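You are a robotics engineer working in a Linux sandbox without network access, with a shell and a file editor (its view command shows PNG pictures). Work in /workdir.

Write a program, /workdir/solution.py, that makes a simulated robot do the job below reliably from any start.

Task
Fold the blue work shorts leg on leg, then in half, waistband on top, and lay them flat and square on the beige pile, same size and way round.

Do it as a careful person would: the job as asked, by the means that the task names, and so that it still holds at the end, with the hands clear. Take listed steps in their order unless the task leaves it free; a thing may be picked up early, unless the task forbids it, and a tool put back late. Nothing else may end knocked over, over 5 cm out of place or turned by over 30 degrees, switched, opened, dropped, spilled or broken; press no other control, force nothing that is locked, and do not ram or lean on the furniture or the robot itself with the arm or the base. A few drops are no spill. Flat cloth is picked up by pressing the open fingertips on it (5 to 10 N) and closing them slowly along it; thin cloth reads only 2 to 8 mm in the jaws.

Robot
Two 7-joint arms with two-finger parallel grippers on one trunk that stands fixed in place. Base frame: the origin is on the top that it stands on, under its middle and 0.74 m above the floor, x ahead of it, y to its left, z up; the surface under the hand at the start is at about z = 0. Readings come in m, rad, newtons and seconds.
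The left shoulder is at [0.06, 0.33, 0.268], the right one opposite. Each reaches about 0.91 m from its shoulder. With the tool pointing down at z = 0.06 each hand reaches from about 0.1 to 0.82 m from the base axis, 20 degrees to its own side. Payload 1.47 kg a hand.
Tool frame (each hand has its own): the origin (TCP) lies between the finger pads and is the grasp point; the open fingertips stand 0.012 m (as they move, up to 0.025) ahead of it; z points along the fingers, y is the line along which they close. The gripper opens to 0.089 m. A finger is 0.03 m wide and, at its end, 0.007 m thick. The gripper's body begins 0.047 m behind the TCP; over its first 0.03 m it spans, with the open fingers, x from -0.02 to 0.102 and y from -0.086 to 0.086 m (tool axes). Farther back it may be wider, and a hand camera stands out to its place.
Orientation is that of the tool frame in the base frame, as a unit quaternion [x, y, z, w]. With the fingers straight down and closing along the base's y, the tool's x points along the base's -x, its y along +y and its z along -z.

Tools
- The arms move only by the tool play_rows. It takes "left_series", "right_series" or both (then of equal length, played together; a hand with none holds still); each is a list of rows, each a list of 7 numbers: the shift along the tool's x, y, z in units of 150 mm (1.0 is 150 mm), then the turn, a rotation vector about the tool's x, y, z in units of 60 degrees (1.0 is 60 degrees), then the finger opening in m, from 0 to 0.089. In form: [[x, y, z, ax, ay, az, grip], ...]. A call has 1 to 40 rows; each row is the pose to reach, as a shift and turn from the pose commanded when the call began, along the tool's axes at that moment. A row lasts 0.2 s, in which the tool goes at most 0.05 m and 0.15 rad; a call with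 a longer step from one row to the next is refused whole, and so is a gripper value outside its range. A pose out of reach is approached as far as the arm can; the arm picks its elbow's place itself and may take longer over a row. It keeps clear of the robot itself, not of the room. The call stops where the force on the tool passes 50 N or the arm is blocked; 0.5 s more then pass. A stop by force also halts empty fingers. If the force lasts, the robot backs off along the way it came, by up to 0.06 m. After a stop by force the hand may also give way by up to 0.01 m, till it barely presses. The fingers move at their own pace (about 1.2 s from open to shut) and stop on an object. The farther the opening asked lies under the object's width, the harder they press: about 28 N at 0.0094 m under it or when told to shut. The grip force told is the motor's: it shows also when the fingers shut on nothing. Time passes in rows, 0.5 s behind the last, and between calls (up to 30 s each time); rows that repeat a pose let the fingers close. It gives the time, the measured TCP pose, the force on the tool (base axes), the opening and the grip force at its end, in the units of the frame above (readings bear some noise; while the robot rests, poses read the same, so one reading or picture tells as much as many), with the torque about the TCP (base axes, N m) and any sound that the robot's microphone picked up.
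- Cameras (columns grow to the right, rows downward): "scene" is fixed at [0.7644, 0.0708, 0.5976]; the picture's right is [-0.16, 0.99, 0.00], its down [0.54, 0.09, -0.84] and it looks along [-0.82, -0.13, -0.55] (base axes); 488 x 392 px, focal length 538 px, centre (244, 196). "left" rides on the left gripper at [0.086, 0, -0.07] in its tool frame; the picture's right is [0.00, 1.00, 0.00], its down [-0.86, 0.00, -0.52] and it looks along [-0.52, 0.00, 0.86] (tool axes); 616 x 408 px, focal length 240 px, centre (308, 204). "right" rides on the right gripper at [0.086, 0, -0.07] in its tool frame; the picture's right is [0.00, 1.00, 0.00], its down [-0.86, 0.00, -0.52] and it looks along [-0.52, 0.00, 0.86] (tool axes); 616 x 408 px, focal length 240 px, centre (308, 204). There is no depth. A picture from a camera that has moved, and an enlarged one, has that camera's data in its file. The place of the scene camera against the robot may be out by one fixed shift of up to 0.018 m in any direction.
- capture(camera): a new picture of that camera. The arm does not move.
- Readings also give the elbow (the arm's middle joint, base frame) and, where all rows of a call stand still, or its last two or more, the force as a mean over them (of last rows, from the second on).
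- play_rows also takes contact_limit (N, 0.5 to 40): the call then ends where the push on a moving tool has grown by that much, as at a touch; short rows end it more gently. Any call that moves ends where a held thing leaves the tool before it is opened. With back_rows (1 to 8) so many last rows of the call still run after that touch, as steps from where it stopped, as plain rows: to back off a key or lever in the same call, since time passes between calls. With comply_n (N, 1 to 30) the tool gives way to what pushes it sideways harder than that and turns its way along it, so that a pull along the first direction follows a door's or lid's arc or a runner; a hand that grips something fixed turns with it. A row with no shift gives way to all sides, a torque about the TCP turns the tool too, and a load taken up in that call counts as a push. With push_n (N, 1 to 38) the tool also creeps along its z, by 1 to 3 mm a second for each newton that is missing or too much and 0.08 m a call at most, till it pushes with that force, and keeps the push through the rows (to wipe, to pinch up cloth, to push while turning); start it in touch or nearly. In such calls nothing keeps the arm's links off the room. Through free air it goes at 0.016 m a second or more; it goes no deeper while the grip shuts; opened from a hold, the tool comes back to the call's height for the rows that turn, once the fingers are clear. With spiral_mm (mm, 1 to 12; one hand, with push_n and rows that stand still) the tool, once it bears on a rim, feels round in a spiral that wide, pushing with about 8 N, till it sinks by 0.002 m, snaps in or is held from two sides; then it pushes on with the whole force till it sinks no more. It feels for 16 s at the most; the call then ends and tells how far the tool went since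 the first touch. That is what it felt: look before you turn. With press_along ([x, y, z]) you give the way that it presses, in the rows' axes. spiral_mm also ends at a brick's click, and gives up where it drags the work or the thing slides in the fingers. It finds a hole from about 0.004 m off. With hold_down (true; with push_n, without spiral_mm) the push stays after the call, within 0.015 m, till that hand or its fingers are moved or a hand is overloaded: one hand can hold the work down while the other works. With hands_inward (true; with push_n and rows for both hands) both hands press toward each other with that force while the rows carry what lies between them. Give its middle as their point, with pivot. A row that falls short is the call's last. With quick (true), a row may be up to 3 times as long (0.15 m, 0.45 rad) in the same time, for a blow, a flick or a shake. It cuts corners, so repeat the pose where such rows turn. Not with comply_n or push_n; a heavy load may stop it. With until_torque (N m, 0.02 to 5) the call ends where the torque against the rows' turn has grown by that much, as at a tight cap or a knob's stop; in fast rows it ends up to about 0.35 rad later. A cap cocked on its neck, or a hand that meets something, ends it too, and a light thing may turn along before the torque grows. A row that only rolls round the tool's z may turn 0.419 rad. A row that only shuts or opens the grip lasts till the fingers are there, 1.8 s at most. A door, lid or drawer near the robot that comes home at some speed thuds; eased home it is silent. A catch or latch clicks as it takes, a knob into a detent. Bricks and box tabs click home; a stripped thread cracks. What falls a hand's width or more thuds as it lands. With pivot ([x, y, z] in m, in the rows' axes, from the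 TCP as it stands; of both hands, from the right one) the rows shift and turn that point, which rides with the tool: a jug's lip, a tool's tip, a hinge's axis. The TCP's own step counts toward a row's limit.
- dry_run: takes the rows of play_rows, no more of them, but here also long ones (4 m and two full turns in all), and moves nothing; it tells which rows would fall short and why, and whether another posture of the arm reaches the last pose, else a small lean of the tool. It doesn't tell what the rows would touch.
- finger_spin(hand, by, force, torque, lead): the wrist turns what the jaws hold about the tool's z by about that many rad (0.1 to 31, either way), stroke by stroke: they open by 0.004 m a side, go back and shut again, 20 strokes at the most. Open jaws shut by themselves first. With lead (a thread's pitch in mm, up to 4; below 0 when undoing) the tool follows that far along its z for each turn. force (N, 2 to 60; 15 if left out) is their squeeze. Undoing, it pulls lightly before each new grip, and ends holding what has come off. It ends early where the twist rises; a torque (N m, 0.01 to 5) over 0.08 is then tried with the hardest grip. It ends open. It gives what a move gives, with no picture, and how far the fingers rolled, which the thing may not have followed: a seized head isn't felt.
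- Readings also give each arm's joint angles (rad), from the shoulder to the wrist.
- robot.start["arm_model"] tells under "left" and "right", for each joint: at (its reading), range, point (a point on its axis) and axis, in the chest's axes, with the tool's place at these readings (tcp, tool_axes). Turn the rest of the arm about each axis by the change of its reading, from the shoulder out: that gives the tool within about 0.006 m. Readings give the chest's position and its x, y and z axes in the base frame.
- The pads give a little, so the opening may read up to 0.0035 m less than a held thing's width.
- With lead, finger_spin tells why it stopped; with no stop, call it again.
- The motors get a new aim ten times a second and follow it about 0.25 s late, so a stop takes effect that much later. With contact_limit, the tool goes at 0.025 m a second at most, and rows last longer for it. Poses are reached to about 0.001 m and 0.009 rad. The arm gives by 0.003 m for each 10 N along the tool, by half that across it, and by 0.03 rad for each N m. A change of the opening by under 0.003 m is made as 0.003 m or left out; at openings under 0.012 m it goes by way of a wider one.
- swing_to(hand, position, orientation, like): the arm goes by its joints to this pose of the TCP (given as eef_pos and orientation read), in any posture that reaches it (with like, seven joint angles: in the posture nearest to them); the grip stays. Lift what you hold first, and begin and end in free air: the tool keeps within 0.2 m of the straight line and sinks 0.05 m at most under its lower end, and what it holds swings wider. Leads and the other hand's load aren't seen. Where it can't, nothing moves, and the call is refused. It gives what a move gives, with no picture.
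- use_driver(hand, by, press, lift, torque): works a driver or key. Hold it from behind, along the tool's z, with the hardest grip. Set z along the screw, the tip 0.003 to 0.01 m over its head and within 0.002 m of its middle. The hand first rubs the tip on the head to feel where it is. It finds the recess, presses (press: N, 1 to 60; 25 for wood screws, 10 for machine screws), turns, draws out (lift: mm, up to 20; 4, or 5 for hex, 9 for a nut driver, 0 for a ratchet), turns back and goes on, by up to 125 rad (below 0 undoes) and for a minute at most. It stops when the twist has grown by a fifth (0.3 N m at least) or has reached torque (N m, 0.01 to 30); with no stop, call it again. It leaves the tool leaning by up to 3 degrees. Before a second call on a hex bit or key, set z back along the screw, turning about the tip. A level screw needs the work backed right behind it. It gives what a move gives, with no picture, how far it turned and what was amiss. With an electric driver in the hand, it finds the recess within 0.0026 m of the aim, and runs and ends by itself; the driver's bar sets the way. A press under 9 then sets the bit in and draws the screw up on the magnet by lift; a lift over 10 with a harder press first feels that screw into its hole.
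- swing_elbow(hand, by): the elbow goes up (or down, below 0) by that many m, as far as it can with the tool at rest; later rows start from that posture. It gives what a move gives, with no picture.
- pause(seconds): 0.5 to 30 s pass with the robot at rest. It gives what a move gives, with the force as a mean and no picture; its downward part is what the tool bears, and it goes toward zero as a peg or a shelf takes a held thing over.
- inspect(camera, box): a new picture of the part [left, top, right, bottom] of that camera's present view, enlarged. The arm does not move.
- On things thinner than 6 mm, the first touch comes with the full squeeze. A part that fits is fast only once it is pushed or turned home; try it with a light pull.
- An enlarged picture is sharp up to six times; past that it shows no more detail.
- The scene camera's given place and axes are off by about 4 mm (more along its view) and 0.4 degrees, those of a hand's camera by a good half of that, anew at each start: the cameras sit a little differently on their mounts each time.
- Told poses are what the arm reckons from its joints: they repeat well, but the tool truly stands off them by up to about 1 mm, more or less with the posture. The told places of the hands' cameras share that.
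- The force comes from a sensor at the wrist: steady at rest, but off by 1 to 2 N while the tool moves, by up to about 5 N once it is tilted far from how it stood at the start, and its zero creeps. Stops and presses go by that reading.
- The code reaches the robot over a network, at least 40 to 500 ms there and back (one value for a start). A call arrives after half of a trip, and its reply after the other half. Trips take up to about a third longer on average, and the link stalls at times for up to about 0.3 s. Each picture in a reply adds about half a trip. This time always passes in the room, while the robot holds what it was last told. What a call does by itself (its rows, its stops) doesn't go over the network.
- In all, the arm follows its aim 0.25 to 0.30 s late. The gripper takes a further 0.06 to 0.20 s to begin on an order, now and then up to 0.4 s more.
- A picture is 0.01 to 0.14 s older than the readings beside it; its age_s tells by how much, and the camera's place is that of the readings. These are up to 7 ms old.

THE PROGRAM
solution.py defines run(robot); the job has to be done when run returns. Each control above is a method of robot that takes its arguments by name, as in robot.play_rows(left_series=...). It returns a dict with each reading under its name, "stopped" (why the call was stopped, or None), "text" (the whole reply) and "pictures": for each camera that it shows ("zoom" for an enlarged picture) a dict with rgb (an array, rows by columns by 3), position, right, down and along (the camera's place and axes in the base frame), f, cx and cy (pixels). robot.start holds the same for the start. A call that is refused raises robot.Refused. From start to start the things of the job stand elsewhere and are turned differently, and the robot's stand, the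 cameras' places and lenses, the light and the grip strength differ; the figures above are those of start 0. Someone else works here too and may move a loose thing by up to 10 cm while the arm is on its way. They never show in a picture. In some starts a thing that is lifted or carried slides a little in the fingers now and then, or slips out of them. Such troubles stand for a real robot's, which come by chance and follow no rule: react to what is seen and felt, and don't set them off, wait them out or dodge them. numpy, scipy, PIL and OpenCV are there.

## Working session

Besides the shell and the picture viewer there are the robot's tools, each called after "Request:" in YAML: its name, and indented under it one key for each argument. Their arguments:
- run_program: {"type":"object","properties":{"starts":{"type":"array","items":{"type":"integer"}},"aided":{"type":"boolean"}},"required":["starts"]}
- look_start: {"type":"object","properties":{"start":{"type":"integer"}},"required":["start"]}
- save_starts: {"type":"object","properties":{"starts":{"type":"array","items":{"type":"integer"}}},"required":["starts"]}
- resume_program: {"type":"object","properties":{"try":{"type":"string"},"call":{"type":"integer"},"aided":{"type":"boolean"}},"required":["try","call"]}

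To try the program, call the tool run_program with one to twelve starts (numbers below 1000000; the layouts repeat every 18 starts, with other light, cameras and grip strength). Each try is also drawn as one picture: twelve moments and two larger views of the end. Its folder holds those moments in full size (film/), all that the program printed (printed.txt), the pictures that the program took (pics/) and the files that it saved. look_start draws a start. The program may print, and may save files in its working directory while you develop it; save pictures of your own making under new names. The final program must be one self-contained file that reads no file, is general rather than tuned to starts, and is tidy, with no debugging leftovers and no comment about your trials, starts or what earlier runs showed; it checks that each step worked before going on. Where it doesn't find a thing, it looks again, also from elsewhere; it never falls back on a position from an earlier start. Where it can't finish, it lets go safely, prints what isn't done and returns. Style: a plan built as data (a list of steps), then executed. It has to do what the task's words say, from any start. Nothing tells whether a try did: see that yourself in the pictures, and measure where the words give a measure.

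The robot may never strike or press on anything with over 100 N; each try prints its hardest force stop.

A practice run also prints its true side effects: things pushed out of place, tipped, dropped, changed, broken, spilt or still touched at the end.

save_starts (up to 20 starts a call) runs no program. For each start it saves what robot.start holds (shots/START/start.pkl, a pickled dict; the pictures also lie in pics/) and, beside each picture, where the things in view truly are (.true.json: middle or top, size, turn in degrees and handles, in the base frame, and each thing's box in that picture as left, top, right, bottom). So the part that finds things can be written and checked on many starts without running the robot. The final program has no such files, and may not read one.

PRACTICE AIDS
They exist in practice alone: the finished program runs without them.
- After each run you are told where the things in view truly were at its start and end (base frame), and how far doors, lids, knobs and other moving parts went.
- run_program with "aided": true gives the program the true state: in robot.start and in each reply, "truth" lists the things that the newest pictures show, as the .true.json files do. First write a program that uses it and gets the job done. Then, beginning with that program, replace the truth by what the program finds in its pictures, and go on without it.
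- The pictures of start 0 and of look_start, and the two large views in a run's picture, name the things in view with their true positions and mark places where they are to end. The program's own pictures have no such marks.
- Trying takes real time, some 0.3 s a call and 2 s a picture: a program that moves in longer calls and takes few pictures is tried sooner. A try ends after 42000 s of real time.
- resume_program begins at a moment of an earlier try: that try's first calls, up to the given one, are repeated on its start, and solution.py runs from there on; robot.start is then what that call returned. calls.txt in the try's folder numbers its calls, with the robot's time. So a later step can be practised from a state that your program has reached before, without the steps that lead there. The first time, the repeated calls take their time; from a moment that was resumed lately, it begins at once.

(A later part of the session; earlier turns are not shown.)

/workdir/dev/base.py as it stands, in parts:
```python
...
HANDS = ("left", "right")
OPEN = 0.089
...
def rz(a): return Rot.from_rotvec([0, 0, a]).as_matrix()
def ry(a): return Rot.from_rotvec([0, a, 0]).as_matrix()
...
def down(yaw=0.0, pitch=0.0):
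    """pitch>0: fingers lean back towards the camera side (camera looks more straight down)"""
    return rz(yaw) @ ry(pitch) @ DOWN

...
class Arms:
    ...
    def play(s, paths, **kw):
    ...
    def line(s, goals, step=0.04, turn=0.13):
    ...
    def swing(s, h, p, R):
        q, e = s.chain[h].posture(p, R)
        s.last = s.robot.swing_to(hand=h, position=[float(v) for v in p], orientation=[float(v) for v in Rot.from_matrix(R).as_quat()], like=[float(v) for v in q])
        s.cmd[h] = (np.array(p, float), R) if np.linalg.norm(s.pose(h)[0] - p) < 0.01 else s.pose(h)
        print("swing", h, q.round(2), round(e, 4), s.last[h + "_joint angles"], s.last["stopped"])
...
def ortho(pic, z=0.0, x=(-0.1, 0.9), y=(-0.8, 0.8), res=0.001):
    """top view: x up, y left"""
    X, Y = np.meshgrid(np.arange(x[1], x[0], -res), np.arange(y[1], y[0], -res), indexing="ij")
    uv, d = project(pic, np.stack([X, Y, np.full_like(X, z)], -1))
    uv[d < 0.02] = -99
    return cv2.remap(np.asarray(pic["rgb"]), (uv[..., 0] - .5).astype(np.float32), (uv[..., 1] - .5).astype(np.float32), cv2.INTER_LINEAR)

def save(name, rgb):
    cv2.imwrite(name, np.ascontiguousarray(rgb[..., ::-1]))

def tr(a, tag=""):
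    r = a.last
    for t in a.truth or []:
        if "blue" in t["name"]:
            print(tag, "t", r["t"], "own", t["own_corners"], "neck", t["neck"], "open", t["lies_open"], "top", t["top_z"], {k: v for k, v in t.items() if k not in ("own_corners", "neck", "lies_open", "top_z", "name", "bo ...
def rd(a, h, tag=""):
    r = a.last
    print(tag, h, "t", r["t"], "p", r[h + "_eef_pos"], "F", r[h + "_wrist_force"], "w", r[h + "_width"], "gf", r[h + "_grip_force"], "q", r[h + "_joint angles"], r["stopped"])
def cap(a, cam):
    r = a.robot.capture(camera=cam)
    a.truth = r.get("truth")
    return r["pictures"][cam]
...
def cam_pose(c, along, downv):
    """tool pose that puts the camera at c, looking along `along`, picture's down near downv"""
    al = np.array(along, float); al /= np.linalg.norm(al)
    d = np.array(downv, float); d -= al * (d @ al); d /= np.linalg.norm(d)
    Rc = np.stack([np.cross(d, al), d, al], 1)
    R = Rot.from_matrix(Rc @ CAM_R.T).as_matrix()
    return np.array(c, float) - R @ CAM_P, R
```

```bash
cd /workdir; for s in 1 3 4 5 10 16; do echo "--- $s"; grep -v "^{" runs/009_start$s/live.txt | cut -c1-220; done; cat runs/009_start3/calls.txt; python3 - <<'EOF'
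import cv2,numpy as np,glob
rows=[]
for s in (1,3,4,5,10,16):
    a=cv2.imread(glob.glob(f'/workdir/runs/009_start{s}/s001*.png')[0])[::-1,::-1]
    rows.append(np.clip(a*1.3,0,255).astype('uint8'))
cv2.imwrite('/tmp/m.png',np.vstack([np.hstack(rows[:3]),np.hstack(rows[3:])]))
EOF
```

```text
--- 1
===== 1798429856917058683.py
swing right [ 0.09 -0.54  0.    2.33  0.    1.35  0.09] 0.0001 [0.084, -0.543, 0.005, 2.335, 0.005, 1.349, 0.091] None
swing left [ 0.66  0.04 -0.    1.78  0.    1.32  0.06] 0.0002 [0.464, 0.045, 0.195, 1.78, -0.009, 1.318, 0.059] None
pinch right t 16.9 p [0.3606, -0.0539, 0.0481] F [0.3, -1.2, 7.0] w 0.0088 gf 28.4 q [0.286, 0.154, 0.447, 2.47, -0.14, 0.539, 0.85] None
170.6677360534668
 right t 20.2 p [0.3795, -0.201, 0.3466] F [-0.3, 0.1, -2.5] w 0.006 gf 20.9 q [0.145, -0.461, 0.182, 2.133, 0.084, 1.464, 0.298] None
 right t 24.4 p [0.4202, -0.2041, 0.7466] F [-0.3, 0.1, -2.5] w 0.006 gf 20.3 q [0.206, -0.552, 0.068, 1.515, 0.052, 1.126, 0.0] None
 left t 24.4 p [0.4201, 0.1457, 0.4172] F [0.1, -0.1, -0.1] w 0.0889 gf 0.1 q [0.061, -0.398, -0.096, 2.189, 0.993, 1.473, 1.37] None
346.3326210975647
 t 24.4 own [[0.416, -0.146, 0.392], [0.45, -0.152, 0.331], [0.412, -0.189, 0.683], [0.37, -0.184, 0.554]] neck [0.447, -0.273, 0.61] open 0.11 top 0.755 {'centre': [0.46, -0.186, 0.584]}
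===== done in 376 s
--- 3
===== 1798429856917058683.py
swing right [ 0.09 -0.54  0.    2.33  0.    1.35  0.09] 0.0001 [0.089, -0.541, 0.005, 2.334, -0.002, 1.349, 0.093] None
swing left [ 0.66  0.04 -0.    1.78 -0.    1.31  0.06] 0.0002 [0.665, 0.045, -0.01, 1.782, 0.002, 1.318, 0.052] None
pinch right t 15.1 p [0.3249, -0.3362, 0.0377] F [-1.4, 0.9, 6.5] w 0.008 gf 16.2 q [0.037, -0.257, -0.073, 2.976, -0.052, 0.417, 0.014] None
151.01519203186035
 right t 17.6 p [0.3813, -0.2012, 0.3495] F [-0.2, 0.0, -2.0] w 0.0067 gf 12.6 q [0.183, -0.443, 0.15, 2.114, 0.068, 1.477, 0.312] None
stopped: stopped in row 15 (left hand): the arm was blocked; the commanded pose is now the measured one
 right t 21.1 p [0.4133, -0.2031, 0.6467] F [-0.2, -0.7, -2.9] w 0.0067 gf 13.0 q [0.211, -0.59, 0.089, 1.672, 0.017, 1.279, 0.105] stopped in row 15 (left hand): the arm was blocked; the commanded pose is now the measur
 left t 21.1 p [0.4381, 0.1398, 0.3699] F [-1.1, 0.4, 0.2] w 0.089 gf 0.2 q [0.323, -0.131, -0.265, 1.946, 0.757, 1.599, 0.904] stopped in row 15 (left hand): the arm was blocked; the commanded pose is now the measured o
283.27645468711853
 t 21.1 own [[0.443, -0.209, 0.165], [0.367, -0.183, 0.353], [0.452, -0.229, 0.538], [0.386, -0.178, 0.482]] neck [0.422, -0.203, 0.633] open 0.1 top 0.667 {'centre': [0.457, -0.187, 0.465]}
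===== done in 314 s
--- 4
===== 1798429856917058683.py
swing right [ 0.09 -0.54  0.    2.33  0.    1.35  0.09] 0.0001 [0.073, -0.545, 0.016, 2.335, 0.005, 1.346, 0.087] None
swing left [ 0.66  0.04 -0.    1.78 -0.    1.31  0.06] 0.0002 [0.588, 0.042, 0.072, 1.784, -0.007, 1.316, 0.063] None
pinch right t 15.6 p [0.4867, -0.2006, 0.0281] F [-0.6, -0.5, 5.7] w 0.0077 gf 13.7 q [0.147, 0.288, 0.14, 2.34, -0.073, 0.515, 0.344] None
109.97361445426941
 right t 18.2 p [0.3785, -0.1992, 0.3469] F [-0.3, -0.1, -1.7] w 0.0071 gf 12.3 q [0.171, -0.459, 0.168, 2.133, 0.073, 1.464, 0.316] None
 right t 22.6 p [0.4197, -0.1975, 0.747] F [1.0, -1.1, -2.1] w 0.0071 gf 12.4 q [0.222, -0.543, 0.082, 1.504, 0.017, 1.131, 0.031] None
 left t 22.6 p [0.4202, 0.1458, 0.417] F [0.6, 1.2, -0.6] w 0.0887 gf 0.1 q [0.25, -0.412, -0.243, 2.196, 0.944, 1.417, 1.401] None
255.3058466911316
 t 22.6 own [[0.466, -0.173, 0.527], [0.495, -0.18, 0.501], [0.335, -0.245, 0.285], [0.419, -0.217, 0.285]] neck [0.409, -0.088, 0.322] open 0.11 top 0.759 {'centre': [0.414, -0.199, 0.497]}
===== done in 293 s
--- 5
===== 1798429856917058683.py
swing right [ 0.09 -0.54  0.    2.33  0.    1.35  0.09] 0.0001 [0.065, -0.539, 0.023, 2.33, 0.012, 1.351, 0.08] None
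swing left [ 0.66  0.04 -0.    1.78 -0.    1.31  0.06] 0.0002 [0.475, 0.04, 0.188, 1.787, -0.01, 1.311, 0.065] None
pinch right t 18.7 p [0.1881, -0.0373, 0.0334] F [-0.2, -1.4, 8.3] w 0.0108 gf 27.8 q [0.209, -0.099, 0.993, 2.787, 0.209, 0.414, 1.012] None
148.92262506484985
 right t 22.5 p [0.3786, -0.198, 0.347] F [0.1, -0.1, -1.7] w 0.0088 gf 28.4 q [0.08, -0.468, 0.239, 2.131, 0.106, 1.466, 0.279] None
 right t 27.0 p [0.4184, -0.1973, 0.7471] F [-0.1, 0.0, -2.4] w 0.0085 gf 27.7 q [0.148, -0.555, 0.112, 1.513, 0.079, 1.126, -0.009] None
 left t 27.0 p [0.4202, 0.1455, 0.4176] F [0.0, 0.1, 0.6] w 0.0888 gf 0.0 q [0.07, -0.398, -0.103, 2.19, 0.993, 1.471, 1.372] None
338.38243079185486
 t 27.0 own [[0.432, -0.141, 0.644], [0.477, -0.133, 0.238], [0.443, -0.256, 0.305], [0.421, -0.178, 0.514]] neck [0.414, -0.16, 0.457] open 0.1 top 0.772 {'centre': [0.466, -0.198, 0.522]}
===== done in 375 s
--- 10
===== 1798429856917058683.py
swing right [ 0.09 -0.54  0.    2.33  0.    1.35  0.09] 0.0001 [0.08, -0.539, 0.01, 2.332, 0.005, 1.349, 0.087] None
swing left [ 0.66  0.04 -0.    1.78 -0.    1.32  0.06] 0.0002 [0.545, 0.045, 0.112, 1.78, -0.003, 1.316, 0.054] None
pinch right t 18.4 p [0.2736, -0.1584, 0.0494] F [-0.2, 0.0, 5.0] w 0.0049 gf 27.7 q [0.297, -0.297, 0.45, 2.93, 0.272, 0.496, 0.487] None
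199.1542365550995
 right t 20.9 p [0.3791, -0.201, 0.3478] F [0.5, 0.1, -2.0] w 0.0043 gf 27.8 q [0.147, -0.457, 0.182, 2.126, 0.082, 1.47, 0.3] None
 right t 25.9 p [0.4196, -0.1993, 0.7473] F [0.3, 0.2, -2.3] w 0.0043 gf 27.7 q [0.204, -0.548, 0.084, 1.51, 0.035, 1.127, 0.014] None
 left t 25.9 p [0.4201, 0.145, 0.4172] F [-0.6, 0.7, 0.4] w 0.0887 gf 0.1 q [0.246, -0.414, -0.237, 2.199, 0.948, 1.414, 1.401] None
364.9871199131012
 t 25.9 own [[0.445, -0.173, 0.39], [0.463, -0.208, 0.342], [0.423, -0.159, 0.685], [0.394, -0.169, 0.554]] neck [0.449, -0.278, 0.615] open 0.12 top 0.763 {'centre': [0.461, -0.187, 0.59]}
===== done in 401 s
--- 16
===== 1798429856917058683.py
swing right [ 0.09 -0.54  0.    2.33  0.    1.35  0.09] 0.0001 [0.093, -0.536, 0.002, 2.33, 0.002, 1.353, 0.091] None
swing left [ 0.66  0.04 -0.    1.78  0.    1.31  0.06] 0.0002 [0.675, 0.044, -0.019, 1.785, -0.002, 1.314, 0.059] None
pinch right t 17.7 p [0.1574, -0.0775, 0.0287] F [0.3, -0.1, 6.2] w 0.0063 gf 20.6 q [0.407, -0.279, 0.953, 2.932, 0.559, 0.428, 0.826] None
144.54892826080322
 right t 21.2 p [0.3812, -0.1991, 0.3476] F [0.0, -0.4, -1.8] w 0.0057 gf 19.3 q [0.091, -0.452, 0.229, 2.117, 0.096, 1.473, 0.286] None
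 right t 25.5 p [0.4235, -0.1975, 0.7465] F [0.0, 0.0, -2.8] w 0.0057 gf 18.3 q [0.155, -0.534, 0.106, 1.496, 0.072, 1.136, -0.005] None
 left t 25.5 p [0.4202, 0.1459, 0.4175] F [1.6, 0.1, 0.9] w 0.0888 gf 0.1 q [0.25, -0.412, -0.243, 2.194, 0.942, 1.417, 1.407] None
326.00426411628723
 t 25.5 own [[0.436, -0.241, 0.478], [0.412, -0.143, 0.224], [0.513, -0.242, 0.381], [0.437, -0.192, 0.679]] neck [0.473, -0.282, 0.563] open 0.12 top 0.766 {'centre': [0.469, -0.182, 0.53]}
===== done in 353 s
1 3.4 s swing_to
2 7.0 s swing_to
3 8.4 s play_rows
4 10.1 s play_rows
5 11.3 s play_rows
6 15.1 s play_rows
7 17.6 s play_rows
8 21.1 s play_rows
9 21.2 s capture
10 21.3 s capture
11 21.4 s capture
```

View /tmp/m.png

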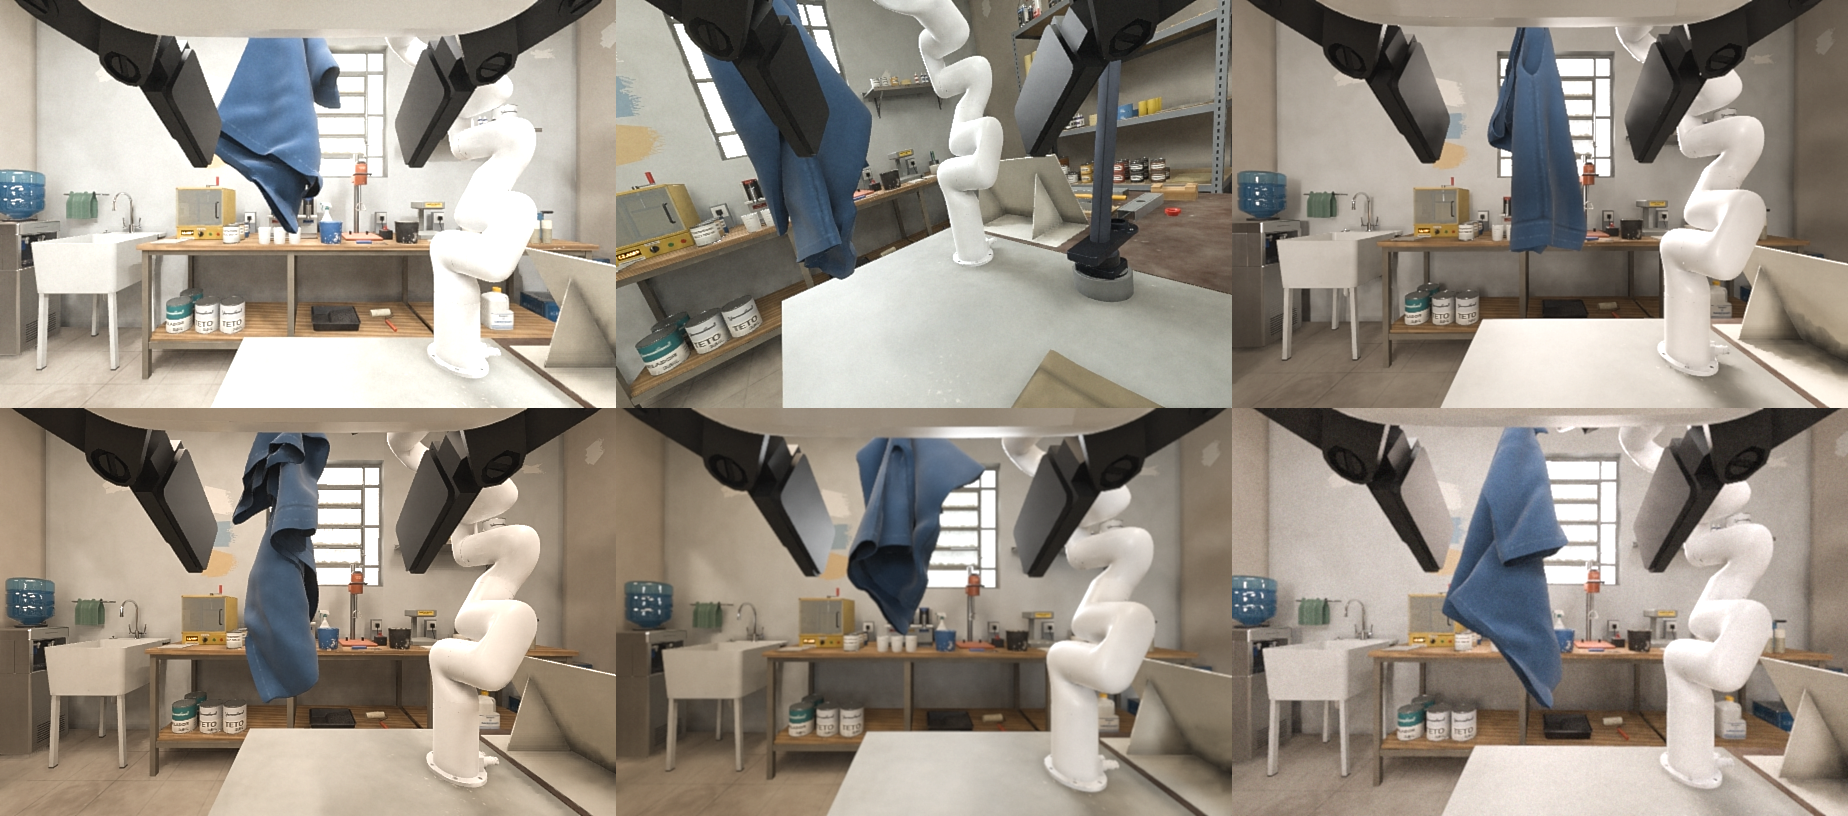

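```bash
cd /workdir && cat > dev/prim.py <<'EOF'
from base import *
import base, os
from scipy import ndimage as ndi
START = int(os.getcwd().split("start")[-1].split("_")[0]) if "start" in os.getcwd() else -1
SH = {"left": np.array([0.06, 0.33, 0.268]), "right": np.array([0.06, -0.33, 0.268])}
def blue(a):
    return [t for t in a.truth or [] if "blue" in t["name"]][0]
NPIC = [0]
def snap(a, cam, tag=""):
    p = cap(a, cam); NPIC[0] += 1
    n = f"s{NPIC[0]:03d}_{cam}_{tag}"
    save(n + ".png", p["rgb"]); pickle.dump(dict(p, truth=a.truth, last={k: v for k, v in a.last.items() if k not in ("pictures", "text")}), open(n + ".pkl", "wb"))
    return p
def unit(v): v = np.array(v, float); return v / np.linalg.norm(v)
def wrap(x): return (x + math.pi) % (2 * math.pi) - math.pi
def azim(h, p): return math.atan2(p[1] - SH[h][1], p[0] - SH[h][0])
def lean(h, p):
    rho = math.hypot(p[0] - SH[h][0], p[1] - SH[h][1])
    best = None
    for t in sorted(np.radians(np.arange(-40, 100, 1.0)), key=abs):
        d = math.hypot(rho - 0.247 * math.sin(t) - 0.076 * math.cos(t), p[2] + 0.247 * math.cos(t) - 0.076 * math.sin(t) - SH[h][2])
        miss = max(0.2 - d, d - 0.61, 0)
        if best is None or miss < best[0]: best = (miss, t)
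        if miss == 0: break
    return best[1]
def hold(h, p, yaw):
    az = azim(h, p)
    return np.array(p, float), rz(az) @ ry(-lean(h, p)) @ rz(-az) @ down(yaw)
def natural(h, p, close_dir):
    """yaw with the fingers closing along close_dir, nearest the middle of the wrist's range"""
    y = math.atan2(close_dir[1], close_dir[0]) - math.pi / 2
    n = azim(h, p) + math.pi
    return n + wrap(2 * (y - n)) / 2

class Hands(Arms):
    def __init__(s, robot):
        super().__init__(robot)
        s.yaw = {}
        for h in HANDS:
            p, R = s.cmd[h]
            n = azim(h, p) + math.pi
            s.yaw[h] = n + wrap(math.atan2(R[1, 1], R[0, 1]) - math.pi / 2 - n)
    def go(s, ways, step=0.045, quick=False, **kw):
        """ways: hand -> list of (p, yaw), equal lengths"""
        paths = {h: [] for h in ways}
        cur = {h: (s.cmd[h][0], s.yaw[h], s.cmd[h][1]) for h in ways}
        for k in range(len(next(iter(ways.values())))):
            n = 1
            for h in ways:
                p, y = ways[h][k]; p0, y0, R0 = cur[h]
                n = max(n, math.ceil(np.linalg.norm(np.array(p) - p0) / step))
            while True:
                seg = {}; worst = 0
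                for h in ways:
                    p, y = ways[h][k]; p = np.array(p, float); p0, y0, R0 = cur[h]
                    e0 = Rot.from_matrix(hold(h, p0, y0)[1].T @ R0).as_rotvec()
                    seg[h] = []; Rp = R0
                    for i in range(1, n + 1):
                        pi, Ri = hold(h, p0 + (p - p0) * i / n, y0 + (y - y0) * i / n)
                        Ri = Ri @ Rot.from_rotvec(e0 * (1 - i / n)).as_matrix()
                        worst = max(worst, Rot.from_matrix(Rp.T @ Ri).magnitude()); Rp = Ri
                        seg[h].append((pi, Ri, s.grip[h]))
                if worst < (0.3 if quick else 0.145): break
                n += 1
            for h in ways:
                paths[h] += seg[h]; cur[h] = (seg[h][-1][0], ways[h][k][1], seg[h][-1][1])
        for h in ways: s.yaw[h] = cur[h][1]
        if quick: kw["quick"] = True
        return s.play(paths, **kw)
    def fly(s, ways): return s.go(ways, step=0.09, quick=True)
    def set_grip(s, g):
        s.play({h: [(*s.cmd[h], w)] for h, w in g.items()})
    def pinch(s, spots, w=0.05, force=6, z0=0.025, n=3):
        ways = {}
        for h, (xy, cd) in spots.items():
            s.grip[h] = w
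            y = natural(h, xy, cd)
            ways[h] = [([*xy, 0.13], y)]
        s.fly(ways)
        s.go({h: [([*v[0][0][:2], z0], v[0][1])] for h, v in ways.items()}, step=0.04)
        s.play({h: [(*s.cmd[h], w)] * 2 + [(*s.cmd[h], g) for g in np.linspace(w, 0, n + 1)[1:]] for h in spots}, push_n=force)
        for h in spots: rd(s, h, "pinch")
    def survey(s, h, xy, tag=""):
        p, R = cam_pose([xy[0] + 0.13, xy[1], 0.6], [-0.27, 0, -1], [-1, 0, 0])
        p0 = s.cmd[h][0]
        if p0[2] < 0.15: s.fly({h: [([*p0[:2], 0.18], s.yaw[h])]})
        s.grip[h] = OPEN
        s.play(s.line({h: (p, R)}, step=0.09, turn=0.28), quick=True); s.yaw[h] = math.pi
        pic = snap(s, h, tag); tr(s, tag)
        return pic

RES = 0.002; X1, Y1 = 0.8, 0.8
def top(pic, z=0.01): return ortho(pic, z, x=(-0.1, X1), y=(-0.8, Y1), res=RES)
def cells(m):
    i, j = np.nonzero(m); return np.c_[X1 - i * RES, Y1 - j * RES]
def blue_mask(rgb):
    f = cv2.GaussianBlur(rgb.astype(np.float32), (0, 0), 0.8)
    k = (f[..., 2] - f[..., 0]) / (f[..., 2] + f[..., 0] + 10)
    return k > 0.17
def cloth(pic, near):
    m = blue_mask(top(pic))
    m = ndi.binary_opening(m, iterations=1)
    lab, n = ndi.label(m)
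    best = max(range(1, n + 1), key=lambda k: np.exp(-((cells(lab == k) - near) ** 2).sum(1) / 0.08).sum())
    return ndi.binary_fill_holes(lab == best)
def tip(m, d, inset=0.03):
    P = cells(m); s = P @ d
    t = P[s > s.max() - 0.004].mean(0)
    c = P[np.linalg.norm(P - t, axis=1) < 0.06].mean(0)
    u = unit(c - t)
    return t, u
EOF
cat > solution.py <<'EOF'
import sys, os
sys.path.insert(0, "/workdir/dev")
from prim import *
def run(robot):
    a = Hands(robot)
    R_, L_ = "right", "left"
    a.swing(R_, [0.38, -0.3, 0.3], down(math.pi)); a.swing(L_, [0.42, 0.25, 0.3], down(math.pi))
    a.yaw = {L_: math.pi, R_: math.pi}
    C = np.array([0.36, -0.1])
    m = cloth(a.survey(R_, C, "heap"), C)
    k = (START // 18) % 6
    d = [None, (1, 0), (0, 1), (-1, 0), (0, -1), (0.7, 0.7)][k]
    if d is None: spot = (cells(m).mean(0), (0, 1))
    else:
        t, u = tip(m, np.array(d)); spot = (t + 0.035 * u, u)
    a.pinch({R_: spot}, z0=0.04)
    for i in range(2):
        y = a.yaw[R_]
        a.go({R_: [([*a.cmd[R_][0][:2], 0.12], y), ([0.38, -0.05, 0.55], math.pi + 0.6), ([0.38, 0.12, 0.76], math.pi + 0.9)]}, step=0.07, quick=True); rd(a, R_, "hang")
        snap(a, "scene", "hang"); tr(a, "hang")
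        a.go({R_: [([0.38, -0.38, 0.2], math.pi), ([0.38, -0.40, 0.06], math.pi)]}); rd(a, R_, "laid")
        if i == 0:
            a.set_grip({R_: 0.06})
            h = R_
        else: h = L_
        m = cloth(a.survey(h, C + [0, 0.1 * i], "strip"), C)
        t, u = tip(m, np.array([0, 1.0])); print("tip", t, u)
        a.pinch({h: (t + 0.03 * u, u if k % 2 else (-u[1], u[0]))})
    a.go({R_: [([0.4, -0.37, 0.2], a.yaw[R_]), ([0.55, -0.36, 0.52], math.pi)], L_: [([0.4, 0.12, 0.2], a.yaw[L_]), ([0.55, 0.16, 0.52], math.pi)]})
    for w in np.arange(0.56, 0.76, 0.02):
        a.go({R_: [([0.55, -0.1 - w / 2, 0.52], math.pi)], L_: [([0.55, -0.1 + w / 2, 0.52], math.pi)]})
        F = (a.last["right_wrist_force"][1] - a.last["left_wrist_force"][1]) / 2
        print("stretch", round(w, 2), a.last["right_wrist_force"], a.last["left_wrist_force"], a.last["right_width"], a.last["left_width"])
        if F > 3: break
    snap(a, "scene", "stretch"); tr(a, "stretch"); snap(a, L_); snap(a, R_)
    a.go({R_: [([0.2, -0.1 - w / 2 + 0.005, 0.08], math.pi), ([0.17, -0.1 - w / 2 + 0.005, 0.04], math.pi)], L_: [([0.2, -0.1 + w / 2, 0.08], math.pi), ([0.17, -0.1 + w / 2, 0.04], math.pi)]}); rd(a, R_); rd(a, L_)
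    a.set_grip({R_: 0.05, L_: 0.05})
    a.fly({L_: [([*a.cmd[L_][0][:2], 0.15], math.pi), ([0.42, 0.3, 0.3], math.pi)]})
    a.survey(R_, C, "laid")
EOF
```

```text
(no output)
```

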